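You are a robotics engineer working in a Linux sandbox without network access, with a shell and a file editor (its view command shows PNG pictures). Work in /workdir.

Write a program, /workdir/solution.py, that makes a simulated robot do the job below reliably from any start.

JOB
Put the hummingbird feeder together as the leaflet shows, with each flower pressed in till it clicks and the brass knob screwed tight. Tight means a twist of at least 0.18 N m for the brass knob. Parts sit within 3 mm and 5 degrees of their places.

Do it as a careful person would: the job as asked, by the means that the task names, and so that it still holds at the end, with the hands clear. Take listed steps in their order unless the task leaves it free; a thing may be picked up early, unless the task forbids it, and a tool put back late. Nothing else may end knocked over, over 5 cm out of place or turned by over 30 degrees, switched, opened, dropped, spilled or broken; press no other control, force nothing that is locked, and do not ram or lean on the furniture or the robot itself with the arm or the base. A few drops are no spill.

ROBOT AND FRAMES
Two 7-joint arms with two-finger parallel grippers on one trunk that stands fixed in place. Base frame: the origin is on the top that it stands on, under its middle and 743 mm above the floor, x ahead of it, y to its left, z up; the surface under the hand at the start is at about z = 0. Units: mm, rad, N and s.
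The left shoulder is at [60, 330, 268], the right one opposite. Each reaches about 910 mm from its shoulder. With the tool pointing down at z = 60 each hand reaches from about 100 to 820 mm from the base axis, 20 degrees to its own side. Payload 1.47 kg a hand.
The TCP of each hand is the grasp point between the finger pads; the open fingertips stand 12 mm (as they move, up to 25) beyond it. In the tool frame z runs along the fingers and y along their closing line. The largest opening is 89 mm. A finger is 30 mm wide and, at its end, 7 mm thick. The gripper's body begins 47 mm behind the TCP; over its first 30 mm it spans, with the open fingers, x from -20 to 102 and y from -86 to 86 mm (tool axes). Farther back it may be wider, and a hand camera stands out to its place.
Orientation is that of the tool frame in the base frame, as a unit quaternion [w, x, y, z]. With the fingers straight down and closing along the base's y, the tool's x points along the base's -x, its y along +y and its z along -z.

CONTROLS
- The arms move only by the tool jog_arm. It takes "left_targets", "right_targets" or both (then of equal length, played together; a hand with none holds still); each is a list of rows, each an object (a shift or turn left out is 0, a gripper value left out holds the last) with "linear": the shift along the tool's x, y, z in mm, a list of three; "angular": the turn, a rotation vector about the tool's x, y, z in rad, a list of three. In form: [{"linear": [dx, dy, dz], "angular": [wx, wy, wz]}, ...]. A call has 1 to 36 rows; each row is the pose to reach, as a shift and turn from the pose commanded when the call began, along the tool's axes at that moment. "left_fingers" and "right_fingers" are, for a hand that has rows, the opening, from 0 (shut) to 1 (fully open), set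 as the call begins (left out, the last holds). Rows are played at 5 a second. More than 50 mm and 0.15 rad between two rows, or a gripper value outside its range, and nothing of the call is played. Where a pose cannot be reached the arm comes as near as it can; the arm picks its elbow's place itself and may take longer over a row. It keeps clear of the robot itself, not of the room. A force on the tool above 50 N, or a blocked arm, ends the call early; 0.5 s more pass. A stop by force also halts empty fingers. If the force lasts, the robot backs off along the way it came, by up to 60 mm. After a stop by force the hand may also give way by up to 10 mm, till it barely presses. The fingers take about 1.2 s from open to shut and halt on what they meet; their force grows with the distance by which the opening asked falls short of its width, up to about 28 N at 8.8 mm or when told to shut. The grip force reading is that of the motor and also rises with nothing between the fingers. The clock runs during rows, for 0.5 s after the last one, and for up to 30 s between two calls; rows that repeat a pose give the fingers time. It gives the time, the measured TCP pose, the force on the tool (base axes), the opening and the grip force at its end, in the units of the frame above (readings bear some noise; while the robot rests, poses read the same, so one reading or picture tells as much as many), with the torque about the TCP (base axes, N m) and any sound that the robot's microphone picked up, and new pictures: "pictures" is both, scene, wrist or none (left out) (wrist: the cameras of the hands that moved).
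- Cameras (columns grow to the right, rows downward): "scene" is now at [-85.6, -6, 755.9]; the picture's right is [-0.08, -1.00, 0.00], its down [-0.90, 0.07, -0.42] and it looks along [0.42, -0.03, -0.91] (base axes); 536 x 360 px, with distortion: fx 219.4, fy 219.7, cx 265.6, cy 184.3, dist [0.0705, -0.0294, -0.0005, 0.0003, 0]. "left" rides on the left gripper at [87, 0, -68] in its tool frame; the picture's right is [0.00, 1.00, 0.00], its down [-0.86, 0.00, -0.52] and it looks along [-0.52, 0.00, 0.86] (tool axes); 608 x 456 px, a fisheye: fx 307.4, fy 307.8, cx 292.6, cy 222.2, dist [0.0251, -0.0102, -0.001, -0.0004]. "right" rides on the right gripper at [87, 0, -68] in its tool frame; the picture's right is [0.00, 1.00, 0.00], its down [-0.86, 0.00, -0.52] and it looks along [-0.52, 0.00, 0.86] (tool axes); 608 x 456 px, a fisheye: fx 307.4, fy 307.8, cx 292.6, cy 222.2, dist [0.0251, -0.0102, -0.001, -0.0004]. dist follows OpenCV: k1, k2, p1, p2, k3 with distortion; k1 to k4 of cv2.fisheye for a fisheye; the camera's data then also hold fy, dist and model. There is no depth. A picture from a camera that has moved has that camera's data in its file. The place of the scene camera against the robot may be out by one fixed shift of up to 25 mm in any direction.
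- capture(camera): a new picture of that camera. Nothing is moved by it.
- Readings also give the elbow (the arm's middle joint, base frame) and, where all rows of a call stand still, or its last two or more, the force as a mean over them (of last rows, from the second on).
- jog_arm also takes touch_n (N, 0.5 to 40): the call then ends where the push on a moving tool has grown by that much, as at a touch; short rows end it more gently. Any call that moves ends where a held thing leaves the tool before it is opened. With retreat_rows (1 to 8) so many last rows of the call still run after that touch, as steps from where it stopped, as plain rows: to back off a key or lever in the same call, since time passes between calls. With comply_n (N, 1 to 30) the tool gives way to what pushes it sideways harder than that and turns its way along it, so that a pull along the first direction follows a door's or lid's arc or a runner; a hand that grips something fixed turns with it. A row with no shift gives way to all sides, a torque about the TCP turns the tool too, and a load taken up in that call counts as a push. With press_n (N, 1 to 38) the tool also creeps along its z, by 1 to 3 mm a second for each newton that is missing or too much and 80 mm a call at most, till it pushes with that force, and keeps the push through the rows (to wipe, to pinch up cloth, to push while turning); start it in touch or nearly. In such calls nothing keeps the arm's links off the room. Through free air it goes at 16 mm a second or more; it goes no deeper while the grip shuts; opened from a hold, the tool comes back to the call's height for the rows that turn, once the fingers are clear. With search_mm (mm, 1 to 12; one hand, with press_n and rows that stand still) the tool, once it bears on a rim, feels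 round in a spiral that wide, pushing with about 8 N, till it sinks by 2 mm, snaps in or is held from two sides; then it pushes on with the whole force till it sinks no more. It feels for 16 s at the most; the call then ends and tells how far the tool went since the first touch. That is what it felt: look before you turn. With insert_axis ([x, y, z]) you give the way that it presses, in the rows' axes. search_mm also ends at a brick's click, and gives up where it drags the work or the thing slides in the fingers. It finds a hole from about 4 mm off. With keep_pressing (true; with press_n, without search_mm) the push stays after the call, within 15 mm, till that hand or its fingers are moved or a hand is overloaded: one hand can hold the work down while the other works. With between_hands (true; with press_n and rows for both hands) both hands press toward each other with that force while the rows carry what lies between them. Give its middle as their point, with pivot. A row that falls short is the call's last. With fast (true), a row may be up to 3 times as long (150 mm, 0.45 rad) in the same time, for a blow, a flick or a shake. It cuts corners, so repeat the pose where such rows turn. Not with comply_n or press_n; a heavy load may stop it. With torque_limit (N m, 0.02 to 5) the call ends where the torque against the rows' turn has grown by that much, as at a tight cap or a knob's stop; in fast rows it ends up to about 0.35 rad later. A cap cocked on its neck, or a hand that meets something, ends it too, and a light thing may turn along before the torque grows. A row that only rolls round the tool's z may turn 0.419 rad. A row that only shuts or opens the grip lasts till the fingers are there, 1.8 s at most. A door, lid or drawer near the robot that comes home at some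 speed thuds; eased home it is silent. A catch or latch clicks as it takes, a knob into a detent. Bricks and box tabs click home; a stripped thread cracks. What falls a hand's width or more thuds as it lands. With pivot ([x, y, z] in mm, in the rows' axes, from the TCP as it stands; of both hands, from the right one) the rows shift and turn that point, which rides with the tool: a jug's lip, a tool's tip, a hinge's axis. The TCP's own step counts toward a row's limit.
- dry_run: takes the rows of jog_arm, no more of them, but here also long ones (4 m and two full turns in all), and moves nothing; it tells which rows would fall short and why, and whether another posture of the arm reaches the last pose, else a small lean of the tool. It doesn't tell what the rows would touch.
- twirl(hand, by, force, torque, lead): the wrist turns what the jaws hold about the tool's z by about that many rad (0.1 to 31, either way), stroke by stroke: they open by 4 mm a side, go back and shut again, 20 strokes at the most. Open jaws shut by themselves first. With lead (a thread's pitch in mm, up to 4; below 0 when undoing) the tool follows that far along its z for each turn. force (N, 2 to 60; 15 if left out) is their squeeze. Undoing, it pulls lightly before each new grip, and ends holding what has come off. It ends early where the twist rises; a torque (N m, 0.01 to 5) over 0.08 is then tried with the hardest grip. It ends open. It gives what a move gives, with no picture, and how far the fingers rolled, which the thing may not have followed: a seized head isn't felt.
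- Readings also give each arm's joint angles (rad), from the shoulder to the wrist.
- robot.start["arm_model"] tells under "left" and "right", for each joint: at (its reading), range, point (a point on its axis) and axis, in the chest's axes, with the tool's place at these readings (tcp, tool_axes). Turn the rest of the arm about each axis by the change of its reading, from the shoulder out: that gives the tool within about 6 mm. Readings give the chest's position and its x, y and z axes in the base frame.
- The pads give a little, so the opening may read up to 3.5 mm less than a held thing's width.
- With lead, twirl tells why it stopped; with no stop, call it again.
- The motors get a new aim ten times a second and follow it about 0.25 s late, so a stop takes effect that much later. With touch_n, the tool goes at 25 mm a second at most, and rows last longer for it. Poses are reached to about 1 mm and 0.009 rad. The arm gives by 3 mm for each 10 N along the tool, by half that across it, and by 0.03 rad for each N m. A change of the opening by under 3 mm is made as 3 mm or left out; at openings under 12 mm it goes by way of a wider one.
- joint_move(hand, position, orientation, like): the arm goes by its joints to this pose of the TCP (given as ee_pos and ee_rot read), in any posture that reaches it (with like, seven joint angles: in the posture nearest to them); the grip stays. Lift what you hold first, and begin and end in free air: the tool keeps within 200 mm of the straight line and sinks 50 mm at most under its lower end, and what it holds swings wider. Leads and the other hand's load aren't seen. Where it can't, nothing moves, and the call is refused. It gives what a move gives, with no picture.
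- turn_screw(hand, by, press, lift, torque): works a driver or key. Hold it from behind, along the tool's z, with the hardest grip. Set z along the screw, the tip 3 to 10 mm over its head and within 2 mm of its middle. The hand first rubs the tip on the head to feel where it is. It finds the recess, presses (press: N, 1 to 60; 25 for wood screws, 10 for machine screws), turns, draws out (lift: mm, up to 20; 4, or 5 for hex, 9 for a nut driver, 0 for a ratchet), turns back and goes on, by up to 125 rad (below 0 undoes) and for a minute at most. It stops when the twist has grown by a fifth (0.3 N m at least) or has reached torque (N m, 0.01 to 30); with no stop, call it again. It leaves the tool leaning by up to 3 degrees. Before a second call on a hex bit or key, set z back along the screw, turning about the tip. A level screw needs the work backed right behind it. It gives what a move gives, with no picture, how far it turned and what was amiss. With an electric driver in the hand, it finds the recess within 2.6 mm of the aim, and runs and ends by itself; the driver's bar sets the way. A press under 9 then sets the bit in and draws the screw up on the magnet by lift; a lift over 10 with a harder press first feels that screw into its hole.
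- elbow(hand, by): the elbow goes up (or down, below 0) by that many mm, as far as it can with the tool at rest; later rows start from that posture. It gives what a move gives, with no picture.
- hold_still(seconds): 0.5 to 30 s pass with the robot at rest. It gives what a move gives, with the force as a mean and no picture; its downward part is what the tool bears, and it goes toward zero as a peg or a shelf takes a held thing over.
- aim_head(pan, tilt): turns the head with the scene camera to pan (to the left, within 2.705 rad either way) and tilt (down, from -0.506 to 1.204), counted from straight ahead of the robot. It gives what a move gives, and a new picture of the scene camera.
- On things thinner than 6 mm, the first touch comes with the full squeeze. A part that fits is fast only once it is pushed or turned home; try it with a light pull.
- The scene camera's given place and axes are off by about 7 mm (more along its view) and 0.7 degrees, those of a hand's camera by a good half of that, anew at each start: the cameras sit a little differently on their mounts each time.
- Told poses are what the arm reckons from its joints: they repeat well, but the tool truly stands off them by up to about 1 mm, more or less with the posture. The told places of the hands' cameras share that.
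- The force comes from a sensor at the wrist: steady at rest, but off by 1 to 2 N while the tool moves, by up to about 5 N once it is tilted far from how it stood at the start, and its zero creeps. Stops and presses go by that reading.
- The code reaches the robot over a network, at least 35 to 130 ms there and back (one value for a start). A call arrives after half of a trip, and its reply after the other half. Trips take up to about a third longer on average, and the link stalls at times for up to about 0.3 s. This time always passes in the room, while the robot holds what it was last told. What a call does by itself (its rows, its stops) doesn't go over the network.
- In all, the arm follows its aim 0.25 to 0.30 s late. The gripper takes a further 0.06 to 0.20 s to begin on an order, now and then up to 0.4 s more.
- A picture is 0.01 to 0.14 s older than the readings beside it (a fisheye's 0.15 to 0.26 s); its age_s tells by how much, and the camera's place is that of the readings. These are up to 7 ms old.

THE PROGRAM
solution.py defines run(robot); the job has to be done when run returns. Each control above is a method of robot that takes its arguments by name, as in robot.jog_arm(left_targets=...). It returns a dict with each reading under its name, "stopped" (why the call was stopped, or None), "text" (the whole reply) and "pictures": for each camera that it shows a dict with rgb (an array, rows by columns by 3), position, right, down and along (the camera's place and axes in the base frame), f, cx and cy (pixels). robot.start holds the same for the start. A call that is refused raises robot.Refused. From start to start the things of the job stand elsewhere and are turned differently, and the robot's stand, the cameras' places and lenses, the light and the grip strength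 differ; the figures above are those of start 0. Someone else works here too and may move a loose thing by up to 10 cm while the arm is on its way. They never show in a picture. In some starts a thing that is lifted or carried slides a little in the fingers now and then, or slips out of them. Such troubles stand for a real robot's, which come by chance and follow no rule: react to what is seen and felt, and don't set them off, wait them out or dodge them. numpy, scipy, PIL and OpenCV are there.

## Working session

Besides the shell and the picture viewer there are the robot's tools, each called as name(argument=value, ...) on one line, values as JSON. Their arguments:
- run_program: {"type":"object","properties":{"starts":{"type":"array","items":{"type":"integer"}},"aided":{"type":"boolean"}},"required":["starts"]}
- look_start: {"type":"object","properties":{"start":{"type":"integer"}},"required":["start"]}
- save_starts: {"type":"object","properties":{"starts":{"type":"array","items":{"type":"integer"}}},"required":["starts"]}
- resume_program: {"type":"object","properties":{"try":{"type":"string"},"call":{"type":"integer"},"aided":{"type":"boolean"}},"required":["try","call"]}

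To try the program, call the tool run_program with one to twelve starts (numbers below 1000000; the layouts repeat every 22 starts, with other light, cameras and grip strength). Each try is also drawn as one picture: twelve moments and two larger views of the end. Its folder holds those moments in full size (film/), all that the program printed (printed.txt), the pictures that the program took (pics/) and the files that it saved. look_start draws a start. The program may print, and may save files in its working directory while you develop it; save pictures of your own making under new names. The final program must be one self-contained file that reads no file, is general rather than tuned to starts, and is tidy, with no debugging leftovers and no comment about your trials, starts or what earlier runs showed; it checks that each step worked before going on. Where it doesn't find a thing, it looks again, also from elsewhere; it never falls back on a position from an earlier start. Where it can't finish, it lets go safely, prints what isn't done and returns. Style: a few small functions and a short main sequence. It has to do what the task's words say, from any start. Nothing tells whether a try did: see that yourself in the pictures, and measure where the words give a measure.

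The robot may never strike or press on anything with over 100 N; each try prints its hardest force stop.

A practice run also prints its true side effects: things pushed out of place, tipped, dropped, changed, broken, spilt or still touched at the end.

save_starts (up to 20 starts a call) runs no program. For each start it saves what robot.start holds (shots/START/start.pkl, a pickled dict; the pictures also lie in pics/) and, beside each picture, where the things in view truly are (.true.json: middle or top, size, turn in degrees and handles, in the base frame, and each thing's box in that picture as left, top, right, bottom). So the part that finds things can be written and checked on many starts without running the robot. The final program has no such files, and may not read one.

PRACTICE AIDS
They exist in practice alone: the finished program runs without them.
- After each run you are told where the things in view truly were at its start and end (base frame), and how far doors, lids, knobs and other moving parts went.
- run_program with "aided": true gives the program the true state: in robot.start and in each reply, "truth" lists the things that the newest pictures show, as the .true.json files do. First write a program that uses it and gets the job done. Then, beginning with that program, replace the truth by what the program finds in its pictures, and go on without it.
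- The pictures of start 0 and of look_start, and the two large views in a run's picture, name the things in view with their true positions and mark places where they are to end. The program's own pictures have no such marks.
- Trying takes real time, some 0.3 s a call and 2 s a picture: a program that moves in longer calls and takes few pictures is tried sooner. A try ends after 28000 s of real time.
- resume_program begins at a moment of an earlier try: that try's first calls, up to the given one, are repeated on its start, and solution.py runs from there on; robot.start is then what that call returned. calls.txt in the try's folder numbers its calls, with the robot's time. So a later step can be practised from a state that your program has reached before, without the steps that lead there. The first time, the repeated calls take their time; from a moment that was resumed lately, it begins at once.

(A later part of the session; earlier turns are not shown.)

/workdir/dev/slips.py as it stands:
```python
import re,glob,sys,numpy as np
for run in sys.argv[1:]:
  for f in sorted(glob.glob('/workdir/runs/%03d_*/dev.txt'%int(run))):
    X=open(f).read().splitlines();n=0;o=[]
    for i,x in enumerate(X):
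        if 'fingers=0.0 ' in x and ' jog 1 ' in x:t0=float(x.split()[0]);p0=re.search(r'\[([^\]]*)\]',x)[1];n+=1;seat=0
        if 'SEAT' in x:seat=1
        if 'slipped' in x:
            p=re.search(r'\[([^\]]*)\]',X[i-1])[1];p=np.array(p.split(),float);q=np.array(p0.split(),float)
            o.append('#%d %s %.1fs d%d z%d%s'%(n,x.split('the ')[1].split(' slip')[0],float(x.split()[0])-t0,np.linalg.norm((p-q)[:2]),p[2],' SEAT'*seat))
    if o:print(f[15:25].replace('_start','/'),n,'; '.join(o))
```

```bash
cd /workdir && python dev/slips.py 12 13 14 15 16 17 18 19 20 24; dev/lg 24 9 222 244; echo; dev/lg 24 9 797 876 | cut -c1-220
```

```text
13/25 12 #11 brass knob 7.1s d463 z70
13/31 11 #10 brass knob 1.6s d92 z115
13/32 10 #7 flower 5.6s d285 z209
13/35 12 #5 flower 4.2s d338 z217; #7 flower 2.6s d151 z122
13/38 13 #3 cover 2.0s d0 z203; #9 flower 4.7s d338 z209
15/33 21 #18 flower 2.2s d1 z89
15/38 14 #1 ant moat 2.1s d3 z90; #3 ant moat 3.1s d10 z212
15/39 13 #4 flower 3.5s d77 z89
15/42 13 #10 flower 3.3s d151 z116; #11 flower 1.7s d32 z90
16/32 27 #2 basin 2.2s d13 z198; #25 flower 3.0s d4 z70; #26 flower 3.0s d7 z90
16/48 16 #3 cover 2.2s d38 z148; #9 flower 3.2s d253 z146; #10 flower 1.6s d98 z88
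16/49 12 #6 flower 4.9s d102 z219
16/50 11 #8 flower 1.8s d0 z138
16/52 15 #10 flower 2.9s d116 z229; #14 brass knob 3.3s d178 z159
18/33 14 #13 brass knob 1.7s d0 z96
18/48 13 #1 ant moat 1.3s d0 z115; #4 cover 1.5s d0 z106
18/49 12 #1 ant moat 1.4s d0 z115; #3 basin 1.4s d0 z105
18/52 13 #3 ant moat 1.4s d0 z112
19/54 8 #7 flower 7.0s d191 z144
19/56 13 #2 basin 1.5s d0 z107
19/58 12 #9 flower 5.9s d400 z202
20/11 16 #15 brass knob 8.0s d177 z218
20/11 12 #11 brass knob 1.6s d0 z96
20/58 13 #2 basin 5.2s d179 z231; #8 flower 4.4s d265 z101; #12 brass knob 3.0s d89 z97
24/0/ 14 #5 flower 0.0s d0 z218; #8 flower 0.0s d0 z99; #12 flower 0.0s d0 z218
24/16 18 #6 flower 0.0s d0 z218; #9 flower 0.0s d0 z99; #13 flower 0.0s d0 z218
24/18 21 #1 ant moat 1.3s d0 z115; #6 flower 0.0s d0 z221; #9 flower 0.0s d0 z99; #13 flower 0.0s d0 z218; #19 brass knob 0.0s d0 z212
24/3/ 20 #5 flower 0.0s d0 z218; #8 flower 0.0s d0 z100; #11 flower 0.0s d0 z218; #20 brass knob 0.0s d0 z212
24/7/ 20 #5 flower 0.0s d0 z221; #8 flower 0.0s d0 z99; #11 flower 1.5s d0 z101; #12 flower 4.7s d104 z234; #14 flower 4.5s d1 z223; #17 flower 0.0s d0 z221
24/9/ 20 #5 flower 0.0s d0 z222; #8 flower 0.0s d0 z100; #12 flower 0.0s d0 z218; #19 brass knob 0.0s d0 z212
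 313.6 #214 SURVEY Leaflet(foot=array([518.48, -321.93, 0.]), facing=np.float64(3.1032166535897927)) [array([-7.44, 0.04, 5.44, 0. , -0. , -0.]), array([2.13, -1.15, -7.17, 0. , 0. , -0.])]
 313.6 #216 PLAN flower [322.33 -314.9 141.5 0.24 0. 0.67] right [262.85 0.06 157.99 0. -0.25] off [4. 0. 15.99] -> [311.23 0.3 157.99 0. -0.25] 
 345.2 #217 r 1 fingers=0.46 [262.6 -590.3 304.9] F [0.7 0. 1.1] w 41.2 
 347.3 #218 r jm [337.1 -456.1 265.6] err 0.8 dq [0. 0. -0. -0. 0.02 0. -0.01] w 41.2 
 348.7 #219 r jm [339.1 -314.5 226.1] err 0.9 dq [-0.01 -0. 0.01 0. -0. -0. -0.] w 41.2 
 349.8 #221 fit flower [319.11 -309.18 141.5 -0.06 0. -0.25] 0.55 v [32] TRUE [327.0, -309.0, 143.0] tilt 0 yaw 0.0
 349.8 #221 fit flower [311.11 -308.63 135.34 -0.12 1.01 1.03] 0.47 v [32] TRUE [327.0, -309.0, 143.0] tilt 0 yaw 0.0
 353.4 #222 r 2 [331.7 -307.7 206.8] F [0.6 0.1 0.7] w 41.2 
 356.7 #223 r 13 touch_n=4 [319.8 -309.1 157.] F [0.5 0.1 0.7] w 41.2 
 358.1 #224 r 1 fingers=0.0 [319.9 -309. 157.9] F [0.4 1.1 2.9] w 27.5 
 359.5 #225 r 4 [319.1 -309.5 224.4] F [0.4 0. 0.5] w 27.5 
 359.5 #225 TOOK flower off [3.3 0. 16.08]
 360.6 #226 r jm [315.5 -300. 221.4] err 0.3 dq [-0.03 0.01 0.03 -0. -0.03 0. 0.] w 27.5 
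 361.6 #228 fit cover [307.21 -251.71 144. 0.12 0. 0.22] 0.50 v [33] TRUE [307.0, -252.0, 137.0] tilt 0 yaw 134.0
 361.6 #228 SEAT goal [356.45 -239.29 157.9 0.3 -0.25]
 363.4 #229 r 4 [356.8 -238.7 221.8] F [0.4 0.1 0.6] w 27.5 
 364.7 #230 r 3 [356.2 -239.6 178.1] F [0.6 0.3 0.7] w 27.5 
 368.0 #231 r 14 touch_n=3 [357.2 -239.4 157.4] F [0.7 -0.4 1.5] w 27.5 STOP14 touch 
 369.2 #232 r 1 fingers=0.42 [356. -239.4 157.3] F [0.8 0. 0.9] w 37.2 
 370.2 #233 r 2 [356.1 -240.3 183.5] F [0.7 0.2 0.6] w 37.2 
 371.6 #234 r 4 fingers=0.0 [348. -241.4 183.6] F [0.7 0.5 0.3] w 0.0 
 372.9 #235 r 8 touch_n=3 [347.9 -241.4 181.4] F [0.9 0. 1.2] w 0.0 STOP4 touch 
 372.9 #235 A step failed: the flower does not stand in its port.

1269.0 #839 SURVEY Leaflet(foot=array([519.3 , -321.73, 0.]), facing=np.float64(3.102576653589793)) [array([-7.44, 0.04, 5.44, 0. , -0. , -0.]), array([2.13, -1.15, -7.17, 0. , 0. , -0.])]
1269.0 #841 PLAN brass knob [339.73 -330.39 138. -0.06 0. 0.07] right [279.73 -0. 157.54 -1.5 0.] off [0. 0. 19.54] -> [260.01 0.3 182.54 0. 0.] 
1279.7 #842 r 1 fingers=0.46 [304.5 -551.4 304.8] F [0.5 0.7 -0.3] w 40.8 
1280.8 #843 r jm [323.3 -515. 291.9] err 0.4 dq [-0.23 -0.01 0.13 0.01 -0.17 -0.03 -0.04] w 40.8 
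1282.1 #844 r jm [344.4 -440. 266.2] err 0.2 dq [-0.15 -0. 0.1 0. -0.18 -0.01 -0.01] w 40.8 
1283.2 #845 r jm [346.1 -365. 240.6] err 0.6 dq [-0.07 0. 0.06 -0. -0.06 0. -0.01] w 40.8 
1284.2 #846 r jm [339.5 -330.1 227.] err 0.7 dq [-0.02 0. 0.02 -0. 0.01 -0. -0.] w 40.8 
1285.2 #848 fit brass knob [338.95 -331.51 138. -0.23 0. 0.22] 0.33 v [121] TRUE [337.0, -329.0, 137.0] tilt 162 yaw -5.0
1285.2 #848 fit brass knob [339.08 -333.35 142.95 1.72 2.39 -0.12] 0.41 v [121] TRUE [337.0, -329.0, 137.0] tilt 162 yaw -5.0
1285.2 #848 fit brass knob [338.63 -330.51 138. -0.14 0. 0.14] 0.33 v [121] TRUE [337.0, -329.0, 137.0] tilt 162 yaw -5.0
1285.2 #848 fit brass knob [338.71 -333.13 142.95 1.59 2.39 0.01] 0.42 v [121] TRUE [337.0, -329.0, 137.0] tilt 162 yaw -5.0
1287.8 #849 r 2 [337.9 -330.3 207.8] F [0.2 1. -0.3] w 40.8 
1291.1 #850 r 13 touch_n=4 [339.1 -330.7 156.9] F [0.2 0.8 0.] w 40.8 
1292.5 #851 r 1 fingers=0.0 [339.3 -330.6 157.] F [0. 1. -0.3] w 31.2 
1293.9 #852 r 4 [339.3 -330.7 224.] F [0.5 1. -0.9] w 31.2 
1293.9 #852 TOOK brass knob off [-0.06 0. 19.]
1296.5 #853 r jm [308.2 -304.8 215.3] err 0.3 dq [-0. 0. 0. -0. -0. -0. 0.] w 31.2 
1297.4 #854 r jm [305.5 -303. 212.3] err 0.5 dq [0. 0. 0. 0. -0. -0. 0.01] w 31.2 
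1298.5 #856 fit cover [306.88 -251.38 144. 0.01 0. 0.03] 0.51 v [122] TRUE [306.0, -251.0, 137.0] tilt 0 yaw 129.0
1298.5 #856 SEAT goal [306.94 -251.36 182. 0.3 0.]
1300.2 #857 r 3 [306.2 -250.7 212.2] F [0.4 0.6 -1.] w 31.2 
1301.2 #858 r 2 [306.9 -251.5 208.3] F [0.5 0.7 -0.8] w 31.2 
1302.9 #859 r 17 touch_n=3 [307.7 -251.7 201.6] F [0.5 0.4 0.2] w 31.2 STOP6 touch 
1318.3 #860 r 2 press_n=10 search_mm=4 [311.6 -259.5 194.8] F [0.7 0.2 0.9] w 28.8 went: [3.0, -7.6, -6.2] | STOP2 sank 
1325.7 #861 r twi 0 by=1.53 force=25 torque=0.25 lead=1.25 [309.9 -260.2 195.8] F [0.4 0.9 -0.1] w 44.0 fingers rolled: 1.536 | strokes: 2
1328.0 #862 r 8 [309.7 -260.6 196.5] F [0.5 0.9 -0.1] w 44.0 
1330.7 #863 r twi 0 by=3.0 force=25 torque=0.25 lead=1.25 [309.7 -260.5 196.5] F [0.6 0.7 -0.1] w 0.0 fingers rolled: 0.0 | strokes: 0 | stopped: the jaws are shut, and hold nothing
1332.9 #864 r 8 [309.7 -260.5 196.4] F [0.6 0.8 -0.2] w 0.0 
1335.0 #865 r twi 0 by=3.0 force=25 torque=0.25 lead=1.25 [309.7 -260.5 196.4] F [0.7 0.8 -0.1] w 0.0 fingers rolled: 0.0 | strokes: 0 | stopped: the jaws are shut, and hold nothing
1337.2 #866 r 8 [309.7 -260.5 196.4] F [0.6 0.7 -0.1] w 0.0 
1339.4 #867 r twi 0 by=3.0 force=25 torque=0.25 lead=1.25 [309.7 -260.5 196.4] F [0.6 0.8 -0.2] w 0.0 fingers rolled: 0.0 | strokes: 0 | stopped: the jaws are shut, and hold nothing
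1341.6 #868 r 8 [309.7 -260.5 196.4] F [0.7 0.8 -0.2] w 0.0 
1343.7 #869 r twi 0 by=3.0 force=25 torque=0.25 lead=1.25 [309.7 -260.5 196.4] F [0.7 0.8 -0.2] w 0.0 fingers rolled: 0.0 | strokes: 0 | stopped: the jaws are shut, and hold nothing
1346.0 #870 r 8 [309.7 -260.5 196.4] F [0.5 0.8 -0.2] w 0.0 
1348.1 #871 r twi 0 by=3.0 force=25 torque=0.25 lead=1.25 [309.7 -260.5 196.4] F [0.7 0.8 -0.2] w 0.0 fingers rolled: 0.0 | strokes: 0 | stopped: the jaws are shut, and hold nothing
1350.3 #872 r 8 [309.7 -260.5 196.4] F [0.6 0.8 -0.1] w 0.0 
1352.4 #873 r twi 0 by=3.0 force=25 torque=0.25 lead=1.25 [309.7 -260.5 196.4] F [0.6 0.8 -0.2] w 0.0 fingers rolled: 0.0 | strokes: 0 | stopped: the jaws are shut, and hold nothing
1354.7 #874 r 8 [309.7 -260.5 196.4] F [0.5 0.9 -0.4] w 0.0 
1356.8 #875 r twi 0 by=3.01 force=25 torque=0.25 lead=1.25 [309.7 -260.5 196.4] F [0.5 0.9 -0.4] w 0.0 fingers rolled: 0.0 | strokes: 0 | stopped: the jaws are shut, and hold nothing
1359.0 #876 r 8 [309.7 -260.5 196.3] F [0.6 0.6 -0.3] w 0.0 
1361.1 #877 r twi 0 by=3.0 force=25 torque=0.25 lead=1.25 [309.7 -260.6 196.3] F [0.7 0.7 -0.3] w 0.0 fingers rolled: 0.0 | strokes: 0 | stopped: the jaws are shut, and hold nothing
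1363.4 #878 r 8 [309.7 -260.5 196.3] F [0.5 0.7 -0.3] w 0.0 
1365.5 #879 r twi 0 by=3.0 force=25 torque=0.25 lead=1.25 [309.7 -260.6 196.3] F [0.6 0.6 -0.3] w 0.0 fingers rolled: 0.0 | strokes: 0 | stopped: the jaws are shut, and hold nothing
1367.7 #880 r 8 [309.7 -260.5 196.3] F [0.5 0.7 -0.4] w 0.0 
1369.8 #881 r twi 0 by=3.0 force=25 torque=0.25 lead=1.25 [309.7 -260.6 196.3] F [0.6 0.7 -0.4] w 0.0 fingers rolled: 0.0 | strokes: 0 | stopped: the jaws are shut, and hold nothing
1372.1 #882 r 8 [309.7 -260.5 196.3] F [0.5 0.6 -0.3] w 0.0 
1374.2 #883 r twi 0 by=3.0 force=25 torque=0.25 lead=1.25 [309.7 -260.5 196.3] F [0.5 0.6 -0.4] w 0.0 fingers rolled: 0.0 | strokes: 0 | stopped: the jaws are shut, and hold nothing
1376.4 #884 r 8 [309.7 -260.5 196.3] F [0.6 0.6 -0.4] w 0.0 
1378.5 #885 r twi 0 by=3.0 force=25 torque=0.25 lead=1.25 [309.7 -260.5 196.4] F [0.6 0.8 -0.4] w 0.0 fingers rolled: 0.0 | strokes: 0 | stopped: the jaws are shut, and hold nothing
1380.8 #886 r 8 [309.7 -260.5 196.3] F [0.6 0.7 -0.3] w 0.0 
1382.9 #887 r twi 0 by=3.0 force=25 torque=0.25 lead=1.25 [309.7 -260.5 196.3] F [0.5 0.7 -0.2] w 0.0 fingers rolled: 0.0 | strokes: 0 | stopped: the jaws are shut, and hold nothing
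1385.1 #888 r 8 [309.7 -260.5 196.3] F [0.6 0.7 -0.3] w 0.0 
1387.2 #889 r twi 0 by=3.0 force=25 torque=0.25 lead=1.25 [309.7 -260.5 196.4] F [0.6 0.7 -0.3] w 0.0 fingers rolled: 0.0 | strokes: 0 | stopped: the jaws are shut, and hold nothing
1389.5 #890 r 8 [309.7 -260.5 196.3] F [0.6 0.8 -0.4] w 0.0 
1391.6 #891 r twi 0 by=3.0 force=25 torque=0.25 lead=1.25 [309.7 -260.5 196.4] F [0.6 0.6 -0.3] w 0.0 fingers rolled: 0.0 | strokes: 0 | stopped: the jaws are shut, and hold nothing
1393.8 #892 r 8 [309.7 -260.5 196.3] F [0.5 0.7 -0.3] w 0.0 
1396.1 #893 r twi 0 by=3.0 force=25 torque=0.25 lead=1.25 [309.7 -260.5 196.3] F [0.6 0.6 -0.3] w 0.0 fingers rolled: 0.0 | strokes: 0 | stopped: the jaws are shut, and hold nothing
1398.4 #894 r 8 [309.7 -260.5 196.3] F [0.6 0.6 -0.3] w 0.0 
1400.5 #895 r twi 0 by=3.0 force=25 torque=0.25 lead=1.25 [309.7 -260.5 196.3] F [0.6 0.6 -0.3] w 0.0 fingers rolled: 0.0 | strokes: 0 | stopped: the jaws are shut, and hold nothing
1402.7 #896 r 8 [309.7 -260.5 196.3] F [0.6 0.6 -0.5] w 0.0 
1404.8 #897 r twi 0 by=3.0 force=25 torque=0.25 lead=1.25 [309.7 -260.5 196.3] F [0.6 0.6 -0.3] w 0.0 fingers rolled: 0.0 | strokes: 0 | stopped: the jaws are shut, and hold nothing
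1407.1 #898 r 8 [309.7 -260.5 196.4] F [0.7 0.7 -0.3] w 0.0 
1409.2 #899 r twi 0 by=3.0 force=25 torque=0.25 lead=1.25 [309.7 -260.5 196.4] F [0.6 0.7 -0.4] w 0.0 fingers rolled: 0.0 | strokes: 0 | stopped: the jaws are shut, and hold nothing
1411.4 #900 r 8 [309.7 -260.5 196.3] F [0.8 0.6 -0.5] w 0.0 
1413.5 #901 r twi 0 by=3.01 force=25 torque=0.25 lead=1.25 [309.7 -260.5 196.3] F [0.7 0.5 -0.4] w 0.0 fingers rolled: 0.0 | strokes: 0 | stopped: the jaws are shut, and hold nothing
1415.8 #902 r 8 [309.7 -260.5 196.3] F [0.6 0.8 -0.6] w 0.0 
1417.9 #903 r twi 0 by=3.0 force=25 torque=0.25 lead=1.25 [309.7 -260.5 196.3] F [0.5 0.6 -0.6] w 0.0 fingers rolled: 0.0 | strokes: 0 | stopped: the jaws are shut, and hold nothing
1420.1 #904 r 8 [309.7 -260.5 196.3] F [0.6 0.6 -0.7] w 0.0 
1422.2 #905 r twi 0 by=3.0 force=25 torque=0.25 lead=1.25 [309.7 -260.5 196.3] F [0.6 0.6 -0.5] w 0.0 fingers rolled: 0.0 | strokes: 0 | stopped: the jaws are shut, and hold nothing
1424.4 #906 r 8 [309.7 -260.5 196.3] F [0.6 0.7 -0.6] w 0.0 
1426.6 #907 r twi 0 by=3.0 force=25 torque=0.25 lead=1.25 [309.7 -260.5 196.3] F [0.5 0.7 -0.6] w 0.0 fingers rolled: 0.0 | strokes: 0 | stopped: the jaws are shut, and hold nothing
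1428.8 #908 r 8 [309.7 -260.5 196.3] F [0.5 0.7 -0.6] w 0.0 
1431.0 #909 r twi 0 by=3.0 force=25 torque=0.25 lead=1.25 [309.7 -260.5 196.3] F [0.6 0.6 -0.7] w 0.0 fingers rolled: 0.0 | strokes: 0 | stopped: the jaws are shut, and hold nothing
1433.3 #910 r 8 [309.7 -260.5 196.3] F [0.6 0.7 -0.7] w 0.0 
1434.5 #911 r 1 fingers=0.11 [309.7 -260.5 196.2] F [0.6 0.6 -0.6] w 10.0 
1435.7 #912 r 2 [309.9 -260.3 222.1] F [0.3 0.6 -0.8] w 10.0 
1437.9 #913 r 8 fingers=1.0 [309.6 -259.9 232.8] F [0.3 0.6 -0.7] w 88.8 
1437.9 #914 fit cover [306.31 -251.2 144. -0.08 0. 0.35] 0.58 v [123] TRUE [307.0, -251.0, 137.0] tilt 0 yaw 129.0
1437.9 #914 fit brass knob [305.85 -249.87 151.69 0. 0. 0.] 0.24 v [123] TRUE [309.0, -283.0, 144.0] tilt 90 yaw 78.0
1437.9 #914 A step failed: the brass knob is not home.
```

```bash
cd /workdir && show(){ grep -n "TEST DROP\|A step\|PLAN\|INSTALLED" runs/024_start$1/dev.txt | sed -E 's/ +/ /g; s/\[ /[/g; s/off .*->/->/' | cut -c1-150 | tail -n +$2; }; show 0 7; echo; show 7 7; n=$(grep -n "did not get down" runs/024_start0/dev.txt | cut -d: -f1); dev/lg 24 0 $((n-14)) $((n+12))
```

```text
150: 225.9 #142 PLAN flower [350.68 -104.99 21. 0.22 0. 0.25] left [523.18 -0.98 34.55 0. 0. ] -> [384.36 -1.35 155.05 0. 0. ] 
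169: 248.9 #159 TEST DROP flower over cover
172: 253.6 #162 A step failed: the flower slipped out of the fingers.
217: 338.4 #215 PLAN flower [101.25 226.6 21. -0.13 0. 0.07] left [110.94 -1.19 38.58 0. -0.45] -> [383.96 -1.35 159.08 0. -0.45] 
248: 396.5 #244 INSTALLED flower
249: 396.5 #246 PLAN flower [453.29 260.69 21. 0.15 0. 0.26] left [399.35 -0.17 34.55 0. 0. ] -> [463.85 -1.27 155.05 0.5 0. ] 
263: 416.5 #259 TEST DROP flower over holder
266: 421.6 #262 A step failed: the flower slipped out of the fingers.
311: 509.6 #315 PLAN flower [275.82 267.59 39. -0.19 0. 0.57] left [224.66 -0.28 52.55 0. 0. ] -> [464.25 -1.27 155.05 0.5 0. ] 
340: 547.1 #342 INSTALLED flower
342: 550.4 #346 PLAN flower [224.34 401.41 21. -0.01 0. -0.47] left [179.26 0.41 37.49 0. -0.25] -> [406.68 -1.46 157.99 0.5 -0.25] 
371: 589.8 #373 INSTALLED flower
372: 589.8 #375 PLAN flower [362. 364.92 21. -0.09 0. -0.19] left [304.01 0.12 34.55 -0.12 0. ] -> [416.19 -1.25 155.05 -0.75 0. ] 
388: 611.1 #389 TEST DROP flower over cover
391: 615.7 #392 A step failed: the flower slipped out of the fingers.
429: 695.3 #444 PLAN flower [440.11 359.1 21. 0.11 0. 0.38] left [381.22 0.08 34.55 0. 0. ] -> [414.96 -1.25 155.05 -0.75 0. ] 
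458: 733.4 #471 INSTALLED flower
459: 733.4 #473 PLAN flower [192.07 28.65 14.84 1.12 1.01 0.01] left [322.74 -1.13 29.21 2.25 -0.25] -> [476.72 -1.38 157.48 0. 0.76] 
508: 805.1 #522 INSTALLED flower
511: 814.3 #525 NO PLAN flower [-23.88 288.86 3.2 -0.14 3.14 0.77]
512: 814.3 #525 A step failed: no way to take the flower was found.
547: 867.1 #575 PLAN flower [697.4 -588.43 14.84 -0.05 1.01 0.13] right [687.8 -0.39 26.25 0.33 0. ] -> [393.22 0.85 26.25 0. 0. ] RELAY
568: 903.4 #587 A step failed: the flower is not where it was.
621: 986.5 #644 A step failed: no flower was found.
669:1101.6 #699 PLAN flower [-23.27 288.66 3.2 -0.2 3.14 0.25] left [100.71 -2.67 31.46 0.12 -0.45] -> [456.4 -0.95 31.46 0. -0.45] RELAY
678:1117.6 #707 A step failed: the fingers did not get down to the flower.
681:1120.3 #709 A step failed: the left hand has no clear way.
684:1123.5 #711 A step failed: the left hand has no clear way.
687:1126.7 #713 A step failed: the left hand has no clear way.
688:1126.7 #713 A step failed: the left hand has no clear way.
689:1126.7 #713 A step failed: the left hand has no clear way.
719: print(f"A step failed: {trouble}.")

160: 258.0 #139 PLAN flower [390.8 -109.33 21. 0.06 0. 0.88] right [397.73 0.59 37.49 0. -0.25] -> [350.97 0.28 157.99 0. -0.25] 
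177: 280.5 #154 TEST DROP flower over cover
180: 285.3 #157 A step failed: the flower slipped out of the fingers.
235: 344.2 #210 PLAN flower [307.28 -176.04 143.84 2.51 1.01 0.06] right [287.75 0.59 158.21 -1.22 0.25] -> [357.8 0.29 157.48 0. -0.76] 
248: 385.8 #222 PLAN flower [308.56 -180.03 144. 2.44 1.57 0.39] right [290.53 0.54 159.38 -1.24 0.5 ] -> [302.97 0.94 27.54 0. -0.45] RELAY
279: 442.5 #252 PLAN flower [300.07 -21.19 21. -0.12 0. 0.56] right [391.15 0.91 34.55 0. 0. ] -> [350.84 0.29 155.05 0. 0. ] 
291: 458.7 #263 TEST DROP flower over holder
294: 463.1 #266 A step failed: the flower slipped out of the fingers.
357: 530.0 #323 PLAN flower [390.6 -17.06 21. -0.1 0. 0.03] right [455.23 0.76 34.55 0. 0. ] -> [352.5 0.28 155.05 0. 0. ] 
387: 602.0 #351 INSTALLED flower
388: 602.0 #353 PLAN flower [498.24 -28.2 21. -0.04 0. 0.27] right [532.11 0.6 34.55 0. 0. ] -> [274.51 0.42 155.05 -0.75 0. ] 
417: 642.3 #380 INSTALLED flower
418: 642.3 #382 PLAN flower [449.65 104.57 21. 0.15 0. 0.95] right [583.68 0.84 34.55 -0.5 0. ] -> [283.5 0.1 155.05 1. 0. ] 
429: 660.3 #392 A step failed: the flower slipped out of the fingers.
484: 718.7 #447 PLAN flower [449.42 103.57 21. 0.01 0. 0. ] right [582.78 0.84 34.55 -1. 0. ] -> [285.19 0.11 155.05 1. 0. ] 
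498: 769.7 #459 A step failed: the flower slipped out of the fingers.
550: 829.8 #513 PLAN flower [445.94 23.29 21. 0.23 0. 0.24] right [523.22 0.74 34.55 0. 0. ] -> [283.64 0.11 155.05 1. 0. ] 
581: 904.2 #542 INSTALLED flower
582: 904.2 #544 PLAN flower [223.34 -101.6 14.84 3.84 1.01 0.12] right [271.25 0.96 29.21 -0.26 0.25] -> [336.82 0.14 157.48 -0.24 -0.76] 
600: 934.7 #562 A step failed: the flower slipped out of the fingers.
663:1029.7 #626 PLAN flower [250.56 -134.94 3.2 -0.23 3.14 0.99] left [500.68 -1.18 29.19 2.37 -0.25] -> [465.39 -0.94 23.96 0. 1.08] RELAY
700:1088.7 #665 PLAN flower [350. -65. 14.84 -0.94 1.01 0. ] right [391.91 0.72 29.21 1.49 0.25] -> [339.03 0.14 157.48 -0.24 -0.76] 
717:1119.6 #684 PLAN flower [344. -48.73 14.84 5.4 1.01 0.62] left [483.21 -0.93 30.6 0.05 -0.45] -> [601.31 -1.05 158.19 -0.25 0.56] 
745:1159.9 #712 TEST DROP flower over cover
748:1164.7 #715 A step failed: the flower slipped out of the fingers.
797:1224.9 #768 PLAN flower [270.61 -262.49 143.84 4. 1.01 -0.06] right [212.8 0.29 158.21 0.57 0.25] -> [339.01 0.14 157.48 -0.24 -0.76] 
808:1266.0 #780 PLAN flower [271.79 -261.14 144. 3.88 1.57 0.67] right [222.71 0.31 155.25 -2.71 0. ] -> [401.38 0.73 25.52 2.61 1.08] RELAY
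845:1337.7 #819 PLAN flower [350. -65. 14.84 3.34 1.01 0. ] left [485.98 -0.96 30.31 1.15 0.62] -> [605.37 -1.04 158.02 1.99 -0.39] 
868:1373.8 #846 PLAN flower [351.54 -64.87 21. 0.26 0. 0.25] right [394.07 0.74 34.55 0. 0. ] -> [326.71 0.41 155.05 0.5 0. ] 
898:1418.6 #874 INSTALLED flower
901:1424.7 #879 PLAN flower [180.7 78.31 14.84 5.6 1.01 -0.09] left [288.07 -1.11 30.6 0.42 -0.45] -> [633.58 -1.19 158.19 0. 0.56] 
915:1448.6 #897 PLAN flower [181.71 74.52 21. -0.02 0. 0.54] right [422.43 1.28 34.55 0. 0. ] -> [249.77 0.26 155.05 -0.5 0. ] 
944:1493.1 #924 INSTALLED flower
947:1497.7 #929 PLAN flower [466.05 463.94 15. 0.02 1.57 0.46] left [427.57 0.32 26.25 -0.3 0. ] -> [480.1 -0.94 25.52 0. 1.08] RELAY
1069.2 #692 SURVEY Leaflet(foot=array([428.92, -235.98, 0.]), facing=np.float64(3.1886726535897933)) [array([0.76, 3.89, -2.65, -0. , 0. , -0.]), array([-2.82, -1.14, 2.21, -0. , 0. , 0.])]
1100.5 #693 r jm [279.8 -533.7 304.5] err 1.0 dq [0.02 0. -0.01 0. -0.01 -0. 0.01] w 88.8 
1101.6 #695 dry: left hand would fall short: row 9 (row 9: the arm would meet the robot's body; short by 11.0 mm and 3.526 rad; another posture of the arm reaches the 
1101.6 #696 dry: left hand would fall short: row 9 (row 9: the arm would meet the robot's body; short by 12.0 mm and 3.386 rad; another posture of the arm reaches the 
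1101.6 #697 dry: left hand would fall short: row 9, 10 (row 9: the arm would meet the robot's body; short by 21.0 mm and 3.421 rad; no clear posture reaches the last p
1101.6 #699 PLAN flower [-23.27 288.66 3.2 -0.2 3.14 0.25] left [100.71 -2.67 31.46 0.12 -0.45] off [0. 0. 19.] -> [456.4 -0.95 31.46 0. -0.45] RELAY
1105.1 #700 l 1 fingers=0.46 [247.7 444.2 304.9] F [0.5 -0.5 0.8] w 40.4 
1107.5 #701 l jm [169. 186.8 208.4] err 1.1 dq [-0.02 0.01 0.02 -0. 0.02 -0. -0.02] w 40.4 
1109.5 #702 l jm [0.1 192.3 138.3] err 0.7 dq [-0.03 0. 0.03 -0. 0.03 -0. -0.02] w 40.4 
1111.0 #703 l jm [-55. 267.3 94.8] err 0.5 dq [-0.05 -0. 0.06 -0. 0.05 0. -0.04] w 40.4 
1112.0 #705 fit flower [-34.65 283.92 21. 0.35 0. 0.12] 0.13 v [108] TRUE [-25.0, 291.0, 13.0] tilt 180 yaw 66.0
1112.0 #705 fit flower [-23.98 292.27 3.2 0.04 3.14 0.42] 0.54 v [108] TRUE [-25.0, 291.0, 13.0] tilt 180 yaw 66.0
1115.8 #706 l 2 [-48.9 276.9 76.1] F [0.4 -0.1 0.9] w 40.4 
1117.6 #707 l 13 touch_n=4 [-42.6 280.8 60.2] F [0.8 -0.1 0.7] w 40.4 
1117.6 #707 A step failed: the fingers did not get down to the flower.
1118.9 #708 l 1 fingers=0.57 [-42.7 280.9 60.2] F [0.4 -0.4 0.9] w 50.4 
1120.3 #709 l 4 [-41.9 280.8 126.9] F [0.6 -0.2 0.5] w 50.4 
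1120.3 #709 A step failed: the left hand has no clear way.
1122.1 #710 l 1 fingers=0.68 [-42.1 280.8 126.8] F [0.5 -0.2 0.6] w 60.4 
1123.5 #711 l 4 [-42.4 280.7 194.8] F [0.6 0. 0.8] w 60.4 
1123.5 #711 A step failed: the left hand has no clear way.
1125.3 #712 l 1 fingers=0.79 [-42.5 280.7 194.5] F [0.6 0. 0.8] w 70.4 
1126.7 #713 l 4 [-42.5 280.7 261.4] F [0.4 0.1 1.] w 70.4 
1126.7 #713 A step failed: the left hand has no clear way.
1126.7 #713 A step failed: the left hand has no clear way.
1126.7 #713 A step failed: the left hand has no clear way.
1126.7 #713 Traceback (most recent call last):
```

```bash
cd /workdir && show(){ grep -n "TEST DROP\|A step\|PLAN\|INSTALLED" runs/024_start$1/dev.txt | sed -E 's/ +/ /g; s/\[ /[/g; s/off .*->/->/' | cut -c1-150 | tail -n +$2; }; show 16 7; W=170 dev/tr 24 16 "did not get down" 1 9;  W=170 dev/tr 24 16 "did not get down" 2 6; W=170 dev/tr 24 16 "does not stand" 2 22
```

```text
159: 244.9 #149 INSTALLED cover
160: 244.9 #151 PLAN flower [226.53 -12.08 21. -0.04 0. 0.52] right [358.9 1.09 34.55 -0.5 0. ] -> [262.75 0.8 155.05 0. 0. ] 
181: 272.6 #170 TEST DROP flower over cover
184: 277.6 #173 A step failed: the flower slipped out of the fingers.
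231: 340.7 #226 PLAN flower [214.85 -219.47 141.5 -0.09 0. 0.73] right [190.25 0.62 155.05 0.5 0. ] -> [263.28 0.8 155.05 0. 0. ] 
252: 402.1 #245 A step failed: the flower does not stand in its port.
297: 462.6 #298 PLAN flower [237.32 -153.7 143.84 4.15 1.01 -0.1 ] right [259.8 0.79 162.89 0.22 0. ] -> [413.11 0.77 33.89 0. 0. ] RELAY
314: 520.8 #316 TEST DROP flower over holder
317: 525.2 #319 A step failed: the flower slipped out of the fingers.
364: 611.7 #375 PLAN flower [267.36 85.42 21. 0.14 0. 0.75] left [320.66 -0.87 34.55 0. 0. ] -> [466.18 -1.26 155.05 0. 0. ] 
394: 651.7 #403 INSTALLED flower
396: 654.7 #407 PLAN flower [453.78 73.96 21. 0.25 0. 0.91] left [469.7 -0.58 34.55 0. 0. ] -> [551.96 -1.24 155.05 1. 0. ] 
426: 697.8 #435 INSTALLED flower
431: 705.3 #442 PLAN flower [447.95 196.49 21. 0.19 0. 0.04] right [653.99 0.94 34.55 -0.38 0. ] -> [172.6 1.01 155.05 -0.25 0. ] 
453: 734.1 #462 TEST DROP flower over cover
456: 738.6 #465 A step failed: the flower slipped out of the fingers.
499: 800.4 #520 PLAN flower [208.99 -199.42 143.84 1.92 1.01 0.11] right [195.13 0.71 162.24 -0.49 0. ] -> [403.11 0.77 33.24 0. 0. ] RELAY
508: 847.4 #530 A step failed: the fingers did not get down to the flower.
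562: 943.7 #587 PLAN flower [460.68 321.96 21. 0.33 0. 0.12] left [400.76 -0.02 34.55 0. 0. ] -> [507.82 -1.2 155.05 1. 0. ] 
593: 988.4 #616 INSTALLED flower
594: 988.4 #618 PLAN flower [335.58 300.74 3.2 0.26 3.14 0.86] left [279.56 -0.1 29.19 0.25 -0.25] -> [453.38 -0.92 23.96 0. 1.08] RELAY
602:1003.4 #625 A step failed: the fingers did not get down to the flower.
641:1060.5 #675 PLAN flower [208.92 -200.59 143.84 1.92 1.01 0.16] right [189.99 0.71 162.98 -0.37 0.25] -> [398.99 0.76 33.98 0.51 0.25] RELAY
651:1104.7 #686 A step failed: the fingers did not get down to the flower.
694:1171.0 #743 PLAN flower [209.4 -199.56 143.84 1.94 1.01 0.11] right [199.56 0.69 162.9 -0.48 -0.25] -> [407.81 0.77 33.9 0. -0.25] RELAY
703:1210.1 #753 A step failed: the fingers did not get down to the flower.
748:1306.4 #809 PLAN flower [336.29 300.76 3.2 0.33 3.14 0.92] left [279.68 -0.1 29.19 0.74 -0.25] -> [453.38 -0.92 23.96 0. 1.08] RELAY
771:1341.2 #833 PLAN flower [350. -50. 14.84 -0.92 1.01 0. ] left [487.85 -0.92 30.6 0. -0.45] -> [466.24 -1.37 158.19 0.25 0.56] 
786:1363.0 #851 PLAN flower [339.74 -40.79 14.84 5.64 1.01 -0.19] left [473.93 -0.92 30.6 0.28 -0.45] -> [466.24 -1.37 158.19 0.25 0.56] 
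819:1417.1 #884 INSTALLED flower
820:1417.1 #886 PLAN flower [383.69 318.87 14.84 0.41 1.01 0.71] left [323.89 -0.03 26.25 0.45 0. ] -> [478.02 -0.92 26.25 0. 0. ] RELAY
843:1463.9 #913 PLAN flower [350. -50. 14.84 -0.92 1.01 0. ] right [402.1 0.74 30.67 1.48 0.5 ] -> [179.87 0.99 158.19 -0.24 -0.51] 
880:1521.3 #950 INSTALLED flower
887:1531.3 #957 A step failed: the flower does not stand in its port.
934:1594.4 #1010 A step failed: no flower was found.
== 16
#520 PLAN flower [208.99 -199.42 143.84 1.92 1.01 0.11] right [195.13 0.71 162.24 -0.49 0.] off [0. 0. 19.] -> [403.11 0.77 33.24 0. 0.] RELAY
#521 r jm [275.3 -253.4 253.8] err 0.4 dq [-0.01 0.01 0.01 0. 0.01 -0. -0.] w 88.4 
#522 r jm [208.8 -199. 238.9] err 0.5 dq [-0.02 0.01 0.02 -0. 0.01 -0. -0.01] w 88.4 
#525 r 1 fingers=0.46 [209.2 -199.1 239.] w 40.3 
#526 r jm [208.5 -203.1 232.4] err 0.3 dq [-0.03 0.01 0.02 -0. 0.02 0. -0.02] w 40.3 
#528 fit flower [208.97 -199. 141.5 -0.07 0. -0.17] 0.35 v [78, 79] TRUE [212.0, -206.0, 140.0] tilt 58 yaw 45.0
#528 fit flower [208.92 -199.39 143.84 1.98 1.01 0.02] 0.57 v [78, 79] TRUE [212.0, -206.0, 140.0] tilt 58 yaw 45.0
#529 r 2 [208.4 -204.2 212.2] w 40.3 
#530 r 13 touch_n=4 [209.1 -202.7 178.] w 40.3 STOP11 touch 
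#530 A step failed: the fingers did not get down to the flower.
== 16
#620 l jm [380.6 87.2 165.] err 0.8 dq [0.17 0.01 -0.16 -0. 0.07 0. -0.03] w 40.3 
#621 l jm [355. 302.9 96.9] err 0.7 dq [0.03 -0. -0.02 0. 0.07 -0. -0.03] w 40.3 
#623 fit flower [346.95 303.67 21. 0.17 0. 0.73] 0.19 v [94] TRUE [337.0, 303.0, 13.0] tilt 180 yaw -15.0
#623 fit flower [335.59 302.27 3.2 0.24 3.14 0.78] 0.56 v [94] TRUE [337.0, 303.0, 13.0] tilt 180 yaw -15.0
#624 l 2 [350.5 305.3 77.5] F [-1. 0.1 0.4] w 40.3 
#625 l 13 touch_n=4 [339. 302.7 34.3] F [-1.5 0.2 1.2] w 40.3 STOP13 touch 
#625 A step failed: the fingers did not get down to the flower.
== 16
#936 r jm [274.1 -175.2 221.6] err 0.1 dq [-0.04 0. 0.04 0. -0.04 -0. 0.] w 28.7 
#937 r jm [250.1 -192.1 221.7] err 0.6 dq [-0.04 -0. 0.04 0. -0.03 -0. -0.] w 28.7 
#939 fit cover [199.17 -164.37 144. -0.19 0. 0.12] 0.43 v [143] TRUE [199.0, -165.0, 137.0] tilt 0 yaw -36.0
#939 SEAT goal [159.38 -179.74 158.33 0.75 -0.51]
#940 r 4 [159.6 -180.7 221.6] w 28.7 
#941 r 3 [158.5 -179.5 179.] w 28.7 
#942 r 14 touch_n=3 [159.2 -179.4 158.8] w 28.7 STOP13 touch 
#943 r 1 fingers=0.44 [159.2 -179.4 158.7] w 38.3 
#944 r 2 [159.1 -179.2 184.6] w 38.3 
#945 r 4 fingers=0.0 [153.7 -186. 185.1] w 0.0 
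#946 r 8 touch_n=3 [153. -185.6 175.3] w 0.0 STOP7 touch 
#947 r 6 press_n=16 [153.1 -184.6 173.4] F [-2.7 -2.4 14.5] w 0.0 heard: snap
#948 r 2 [152.6 -185.9 197.4] w 0.0 
#949 r 8 fingers=1.0 [152.7 -185.5 233.6] w 88.7 
#950 fit cover [198.77 -163.49 144. -0.09 0. 0.2] 0.53 v [144] TRUE [198.0, -164.0, 137.0] tilt 0 yaw -36.0
#950 INSTALLED flower
#951 r jm [184.5 -205.3 221.6] err 0.4 dq [-0.03 -0. 0.02 0. -0.04 -0. -0.01] w 88.7 
#952 r jm [193.3 -213.6 218.3] err 0.9 dq [-0.03 0. 0.03 0. -0.05 0. -0.01] w 88.7 
#954 r 2 fingers=1.0 [194.4 -213.6 233.] w 88.7 
#955 fit cover [198.73 -163.54 144. 0.04 0. -0.03] 0.54 v [145] TRUE [198.0, -164.0, 137.0] tilt 0 yaw -36.0
#956 r 8 fingers=0.0 [189.4 -221.1 183.7] w 0.0 
#957 r 8 touch_n=3 [189.8 -220.4 167.5] w 0.0 
#957 A step failed: the flower does not stand in its port.
```

```bash
cd /workdir && show(){ grep -n "TEST DROP\|A step\|PLAN\|INSTALLED" runs/024_start$1/dev.txt | sed -E 's/ +/ /g; s/\[ /[/g; s/off .*->/->/' | cut -c1-130 | tail -n +$2; }; show 3 7; W=170 dev/tr 24 3 "not where it was" 1 6;  W=170 dev/tr 24 3 "does not stand" 1 18; W=170 dev/tr 24 3 "knob is not where" 1 6; W=170 dev/tr 24 18 "did not go into" 1 30
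```

```text
152: 220.1 #141 PLAN flower [148.18 51.74 21. -0.08 0. -0.04] left [291.9 -1.26 34.55 0. 0. ] -> [487.94 -1.26 155.05 -0.25 0. ] 
171: 243.3 #158 TEST DROP flower over cover
174: 247.9 #161 A step failed: the flower slipped out of the fingers.
214: 294.5 #206 PLAN flower [263.49 -128.78 143.84 1.45 1.01 0.57] right [293.98 0.8 158.21 -2.49 0.25] -> [257.78 0.72 157.48 0. 
249: 375.3 #239 INSTALLED flower
256: 380.1 #248 PLAN flower [485.99 20.03 21. -0.17 0. 0.5 ] left [526.83 -0.63 34.55 -0.88 0. ] -> [488.55 -1.26 155.05 0. 0. ] 
268: 389.9 #255 A step failed: the flower is not where it was.
314: 479.2 #311 PLAN flower [484.83 20.79 21. 0.23 0. 0.11] right [550.94 0.69 34.55 0.88 0. ] -> [206.31 1.04 155.05 1. 0. ] 
327: 498.4 #323 TEST DROP flower over holder
330: 502.6 #326 A step failed: the flower slipped out of the fingers.
375: 581.5 #380 PLAN flower [115.41 184.39 21. 0.15 0. -0. ] left [155.88 -1.21 37.49 0. -0.25] -> [489.11 -1.26 157.99 0. -0.25] 
412: 640.2 #415 INSTALLED flower
417: 647.8 #422 PLAN flower [461.11 131.91 21. 0.23 0. 0.64] right [611.76 0.86 34.55 0. 0. ] -> [163.69 0.62 155.05 0.5 0. ] 
439: 675.7 #442 TEST DROP flower over cover
442: 679.7 #445 A step failed: the flower slipped out of the fingers.
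489: 761.7 #501 A step failed: the flower does not stand in its port.
531: 821.0 #555 PLAN flower [147.52 -162.21 143.84 1.97 1.01 0.63] right [189.25 1.09 155.25 0.88 0. ] -> [392.84 0.74 26.25 0. 0.
551: 885.3 #578 PLAN flower [326.4 224.87 39. 0.1 0. 0.31] right [615.51 1.12 52.55 0. 0. ] -> [164.54 0.63 155.05 0.5 0. ] 
582: 927.0 #607 INSTALLED flower
585: 932.0 #612 PLAN flower [574.58 173.24 21. 0.31 0. 0.06] left [537.93 -0.3 34.55 1. 0. ] -> [573.8 -1.25 155.05 1.25 0. ] 
618: 978.2 #643 INSTALLED flower
621: 984.1 #648 PLAN flower [312.86 321.97 21. -0.16 0. 0.68] right [699.29 1.2 34.55 0. 0. ] -> [205.9 1.05 155.05 -1.25 0. ] 
662:1073.2 #687 A step failed: the flower did not go into its seat.
712:1173.5 #755 PLAN flower [311.68 322.86 21. -0.09 0. 0.38] right [699.7 1.2 34.55 -0.5 0. ] -> [219.89 1.02 155.05 -1.5 0. ] 
749:1221.7 #790 INSTALLED flower
750:1221.7 #792 PLAN flower [352.76 -66.27 14.84 0.8 1.01 0.6 ] right [403.85 0.73 30.6 0.07 -0.45] -> [167.94 1.05 158.19 -1.55 0
787:1274.0 #829 INSTALLED flower
788:1274.0 #831 PLAN brass knob [148.51 -482.44 9. 0.07 0. 0.05] right [177.88 -1.04 31.47 0. -0.25] -> [394.45 0.74 31.47 0. -0.2
816:1311.7 #858 PLAN brass knob [350. -65. 9. 0. 0. 0.] right [392.84 0.74 28.54 0. 0. ] -> [202.2 0.8 182.54 0. 0. ] 
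831:1328.3 #871 TEST DROP knob over cover
834:1333.1 #874 A step failed: the brass knob slipped out of the fingers.
866:1386.0 #924 PLAN brass knob [218.08 -242.09 142.95 4.2 2.39 0.37] right [191.87 0.51 162.59 -0. -0.6 ] -> [403.57 0.74 33.59 0
889:1405.7 #934 A step failed: the brass knob is not where it was.
928:1475.2 #979 A step failed: no brass knob was found.
966:1563.5 #1031 A step failed: no brass knob was found.
== 3
#255 fit brass knob [483.17 26.93 9. -0.01 0. -0.18] 0.24 v [35] TRUE [150.0, -481.0, 13.0] tilt 0 yaw -29.0
#255 fit brass knob [483.01 22.34 13.95 2.99 2.39 -0.13] 0.34 v [35] TRUE [150.0, -481.0, 13.0] tilt 0 yaw -29.0
#255 fit flower [746.94 132.41 21. 0.05 0. 0.67] 0.06 v [35] TRUE [571.0, 173.0, 13.0] tilt 0 yaw -175.0
#255 fit flower [749.52 132.27 15. 3.32 1.57 0.32] 0.37 v [35] TRUE [571.0, 173.0, 13.0] tilt 0 yaw -175.0
#255 fit brass knob [761.36 142.06 9. -0.13 0. -0.18] 0.22 v [35] TRUE [150.0, -481.0, 13.0] tilt 0 yaw -29.0
#255 fit brass knob [742.87 135.57 14.92 4.45 1.54 0.] 0.32 v [35] TRUE [150.0, -481.0, 13.0] tilt 0 yaw -29.0
#255 A step failed: the flower is not where it was.
== 3
#494 fit flower [147.14 -186.79 141.5 -0.22 0. 0.15] 0.33 v [65, 70, 71] TRUE [153.0, -182.0, 143.0] tilt 0 yaw 14.0
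#494 fit flower [147.12 -187.57 143.84 0.8 1.01 0.66] 0.31 v [65, 70, 71] TRUE [153.0, -182.0, 143.0] tilt 0 yaw 14.0
#494 fit flower holder [324.67 212.83 0. -0.02 0. 1.59] 0.42 v [66, 67, 65] TRUE [320.0, 215.0, 9.0] tilt 0 yaw -90.0
#494 fit brass knob [149.39 -482.41 9. -0.31 0. 0.26] 0.39 v [73, 72, 71] TRUE [150.0, -481.0, 13.0] tilt 0 yaw -29.0
#494 fit brass knob [153.18 -481.51 13.95 3.49 2.39 0.12] 0.42 v [73, 72, 71] TRUE [150.0, -481.0, 13.0] tilt 0 yaw -29.0
#494 fit flower [329.99 223.56 39. -0.07 0. 0.41] 0.35 v [66, 67, 65] TRUE [325.0, 223.0, 31.0] tilt 0 yaw 111.0
#494 fit flower [327.07 225.81 32.84 5.25 1.01 0.05] 0.36 v [66, 67, 65] TRUE [325.0, 223.0, 31.0] tilt 0 yaw 111.0
#494 fit flower [314.66 321.36 21. -0.06 0. 0.57] 0.39 v [68, 67, 66] TRUE [309.0, 320.0, 13.0] tilt 0 yaw 117.0
#494 fit flower [310.98 319.91 14.84 0.93 1.01 0.78] 0.44 v [68, 67, 66] TRUE [309.0, 320.0, 13.0] tilt 0 yaw 117.0
#494 fit flower [575.36 173.07 21. 0.12 0. 0.3] 0.52 v [66, 64, 67] TRUE [571.0, 173.0, 13.0] tilt 0 yaw -175.0
#494 fit flower [576.34 174.31 14.84 4.35 1.01 -0.09] 0.29 v [66, 64, 67] TRUE [571.0, 173.0, 13.0] tilt 0 yaw -175.0
#494 SURVEY Leaflet(foot=array([524.36, -111.16, 0.]), facing=np.float64(3.1552166535897928)) [array([1.13, -2.13, -2.97, 0.01, 0. , -0.]), array([1.63, -1.25, 1.7
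#495 r jm [233.2 -257.4 251.2] err 0.3 dq [-0. 0.01 0.01 -0. 0.01 -0. -0.] w 88.5 
#496 r jm [155.1 -200.2 217.8] err 0.3 dq [-0.02 0. 0.01 0. 0.05 -0. -0.02] w 88.5 
#498 r 2 fingers=1.0 [155.1 -200.7 233.1] w 88.5 
#499 fit cover [201.31 -184.06 144. -0.01 0. 0.05] 0.50 v [74] TRUE [201.0, -184.0, 137.0] tilt 0 yaw 140.0
#500 r 8 fingers=0.0 [147.9 -206.1 183.4] w 0.0 
#501 r 8 touch_n=3 [147.8 -206.2 168.] w 0.0 
#501 A step failed: the flower does not stand in its port.
== 3
#934 fit flower [-45.62 -307.05 21. 0.08 0. -0.29] 0.02 v [128, 129] TRUE [151.0, -189.0, 134.0] tilt 2 yaw -120.0
#934 fit flower [-42.33 -304.31 15. 3.59 1.57 -0.32] 0.16 v [128, 129] TRUE [151.0, -189.0, 134.0] tilt 2 yaw -120.0
#934 fit brass knob [-51.21 -307.01 9. -0.07 0. 0.08] 0.12 v [128, 129] TRUE [223.0, -232.0, 157.0] tilt 2 yaw 77.0
#934 fit brass knob [-45.38 -306.25 13.95 3.41 2.39 0.29] 0.15 v [128, 129] TRUE [223.0, -232.0, 157.0] tilt 2 yaw 77.0
#934 fit flower [97.01 -196.87 21. 0.13 0. -0.24] 0.12 v [129, 128] TRUE [151.0, -189.0, 134.0] tilt 2 yaw -120.0
#934 fit flower [106.4 -179.95 14.84 4.19 1.01 0.37] 0.20 v [129, 128] TRUE [151.0, -189.0, 134.0] tilt 2 yaw -120.0
#934 A step failed: the brass knob is not where it was.
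== 18
#708 r jm [444.6 -234.9 237.4] err 0.3 dq [-0.04 0.01 0.03 -0. -0.07 0. 0.02] w 41.0 
#709 r jm [459.1 -198.7 227.5] err 0.6 dq [-0.04 0.01 0.04 -0. 0. 0. -0.] w 41.0 
#711 fit flower [462.4 -203.65 141.5 0.1 0. 0.03] 0.29 v [99] TRUE [449.0, -166.0, 133.0] tilt 1 yaw 90.0
#711 fit flower [463.11 -203.5 143.84 6.07 1.01 -0.13] 0.33 v [99] TRUE [449.0, -166.0, 133.0] tilt 1 yaw 90.0
#711 fit brass knob [462.09 -204.14 138. -0.02 0. -0.25] 0.35 v [99] TRUE [459.0, -204.0, 136.0] tilt 156 yaw -136.0
#711 fit brass knob [461.68 -203.88 142.95 1.99 2.39 -0.11] 0.38 v [99] TRUE [459.0, -204.0, 136.0] tilt 156 yaw -136.0
#711 fit brass knob [462.16 -204.11 138. -0.04 0. 0.08] 0.35 v [99] TRUE [459.0, -204.0, 136.0] tilt 156 yaw -136.0
#711 fit brass knob [461.78 -204.87 142.95 1.72 2.39 0.04] 0.39 v [99] TRUE [459.0, -204.0, 136.0] tilt 156 yaw -136.0
#712 r 2 [461.9 -204.1 207.3] w 41.0 
#713 r 13 touch_n=4 [462.6 -204. 158.1] w 41.0 
#714 r 1 fingers=0.0 [462.4 -204. 157.8] w 29.3 
#715 r 4 [462.3 -204.1 225.] w 29.3 
#715 TOOK brass knob off [0.08 0. 19.8]
#716 r jm [424.6 -187.9 222.1] err 0.2 dq [0.02 0. -0.02 -0. -0.01 -0. 0.01] w 29.3 
#717 r jm [415.5 -185. 212.8] err 0.6 dq [0.05 0. -0.04 -0. -0.01 0. 0.01] w 28.9 
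#719 fit cover [407.72 -135.85 144. 0.09 0. 0.04] 0.49 v [100] TRUE [408.0, -137.0, 137.0] tilt 0 yaw -34.0
#719 SEAT goal [407.65 -135.89 182.8 0.51 0.]
#720 r 3 [407.4 -134.9 212.9] w 28.9 
#721 r 2 [408.3 -136.5 208.9] w 28.9 
#722 r 17 touch_n=3 [408.3 -136.5 200.9] w 28.9 STOP6 touch 
#723 r 2 press_n=10 search_mm=4 [401.3 -146. 198.3] F [4.4 1. 7.8] w 28.9 went: [-7.0, -9.4, -2.6]
#724 r 3 touch_n=10 [397.8 -147.5 206.6] w 28.9 
#725 r jm [368.4 -102.3 213.] err 0.7 dq [-0.03 0. 0.03 0. 0.01 -0. -0.] w 28.9 
#727 fit cover [407.05 -135.71 144. -0. 0. 0.34] 0.52 v [101] TRUE [408.0, -137.0, 137.0] tilt 0 yaw -34.0
#727 SEAT goal [406.98 -135.75 182.8 0.51 0.]
#728 r 3 [406.8 -135.9 213.] w 28.9 
#729 r 2 [407.3 -135.5 209.1] w 28.9 
#730 r 17 touch_n=3 [407.2 -135.6 200.3] w 28.9 STOP6 touch 
#731 r 2 press_n=10 search_mm=7 [399.3 -129.8 196.] F [8.6 2.9 7.4] w 28.9 went: [-8.0, 6.0, -4.3]
#732 r 4 touch_n=10 [394.5 -131.9 206.4] w 28.9 
#732 A step failed: the brass knob did not go into its seat.
```

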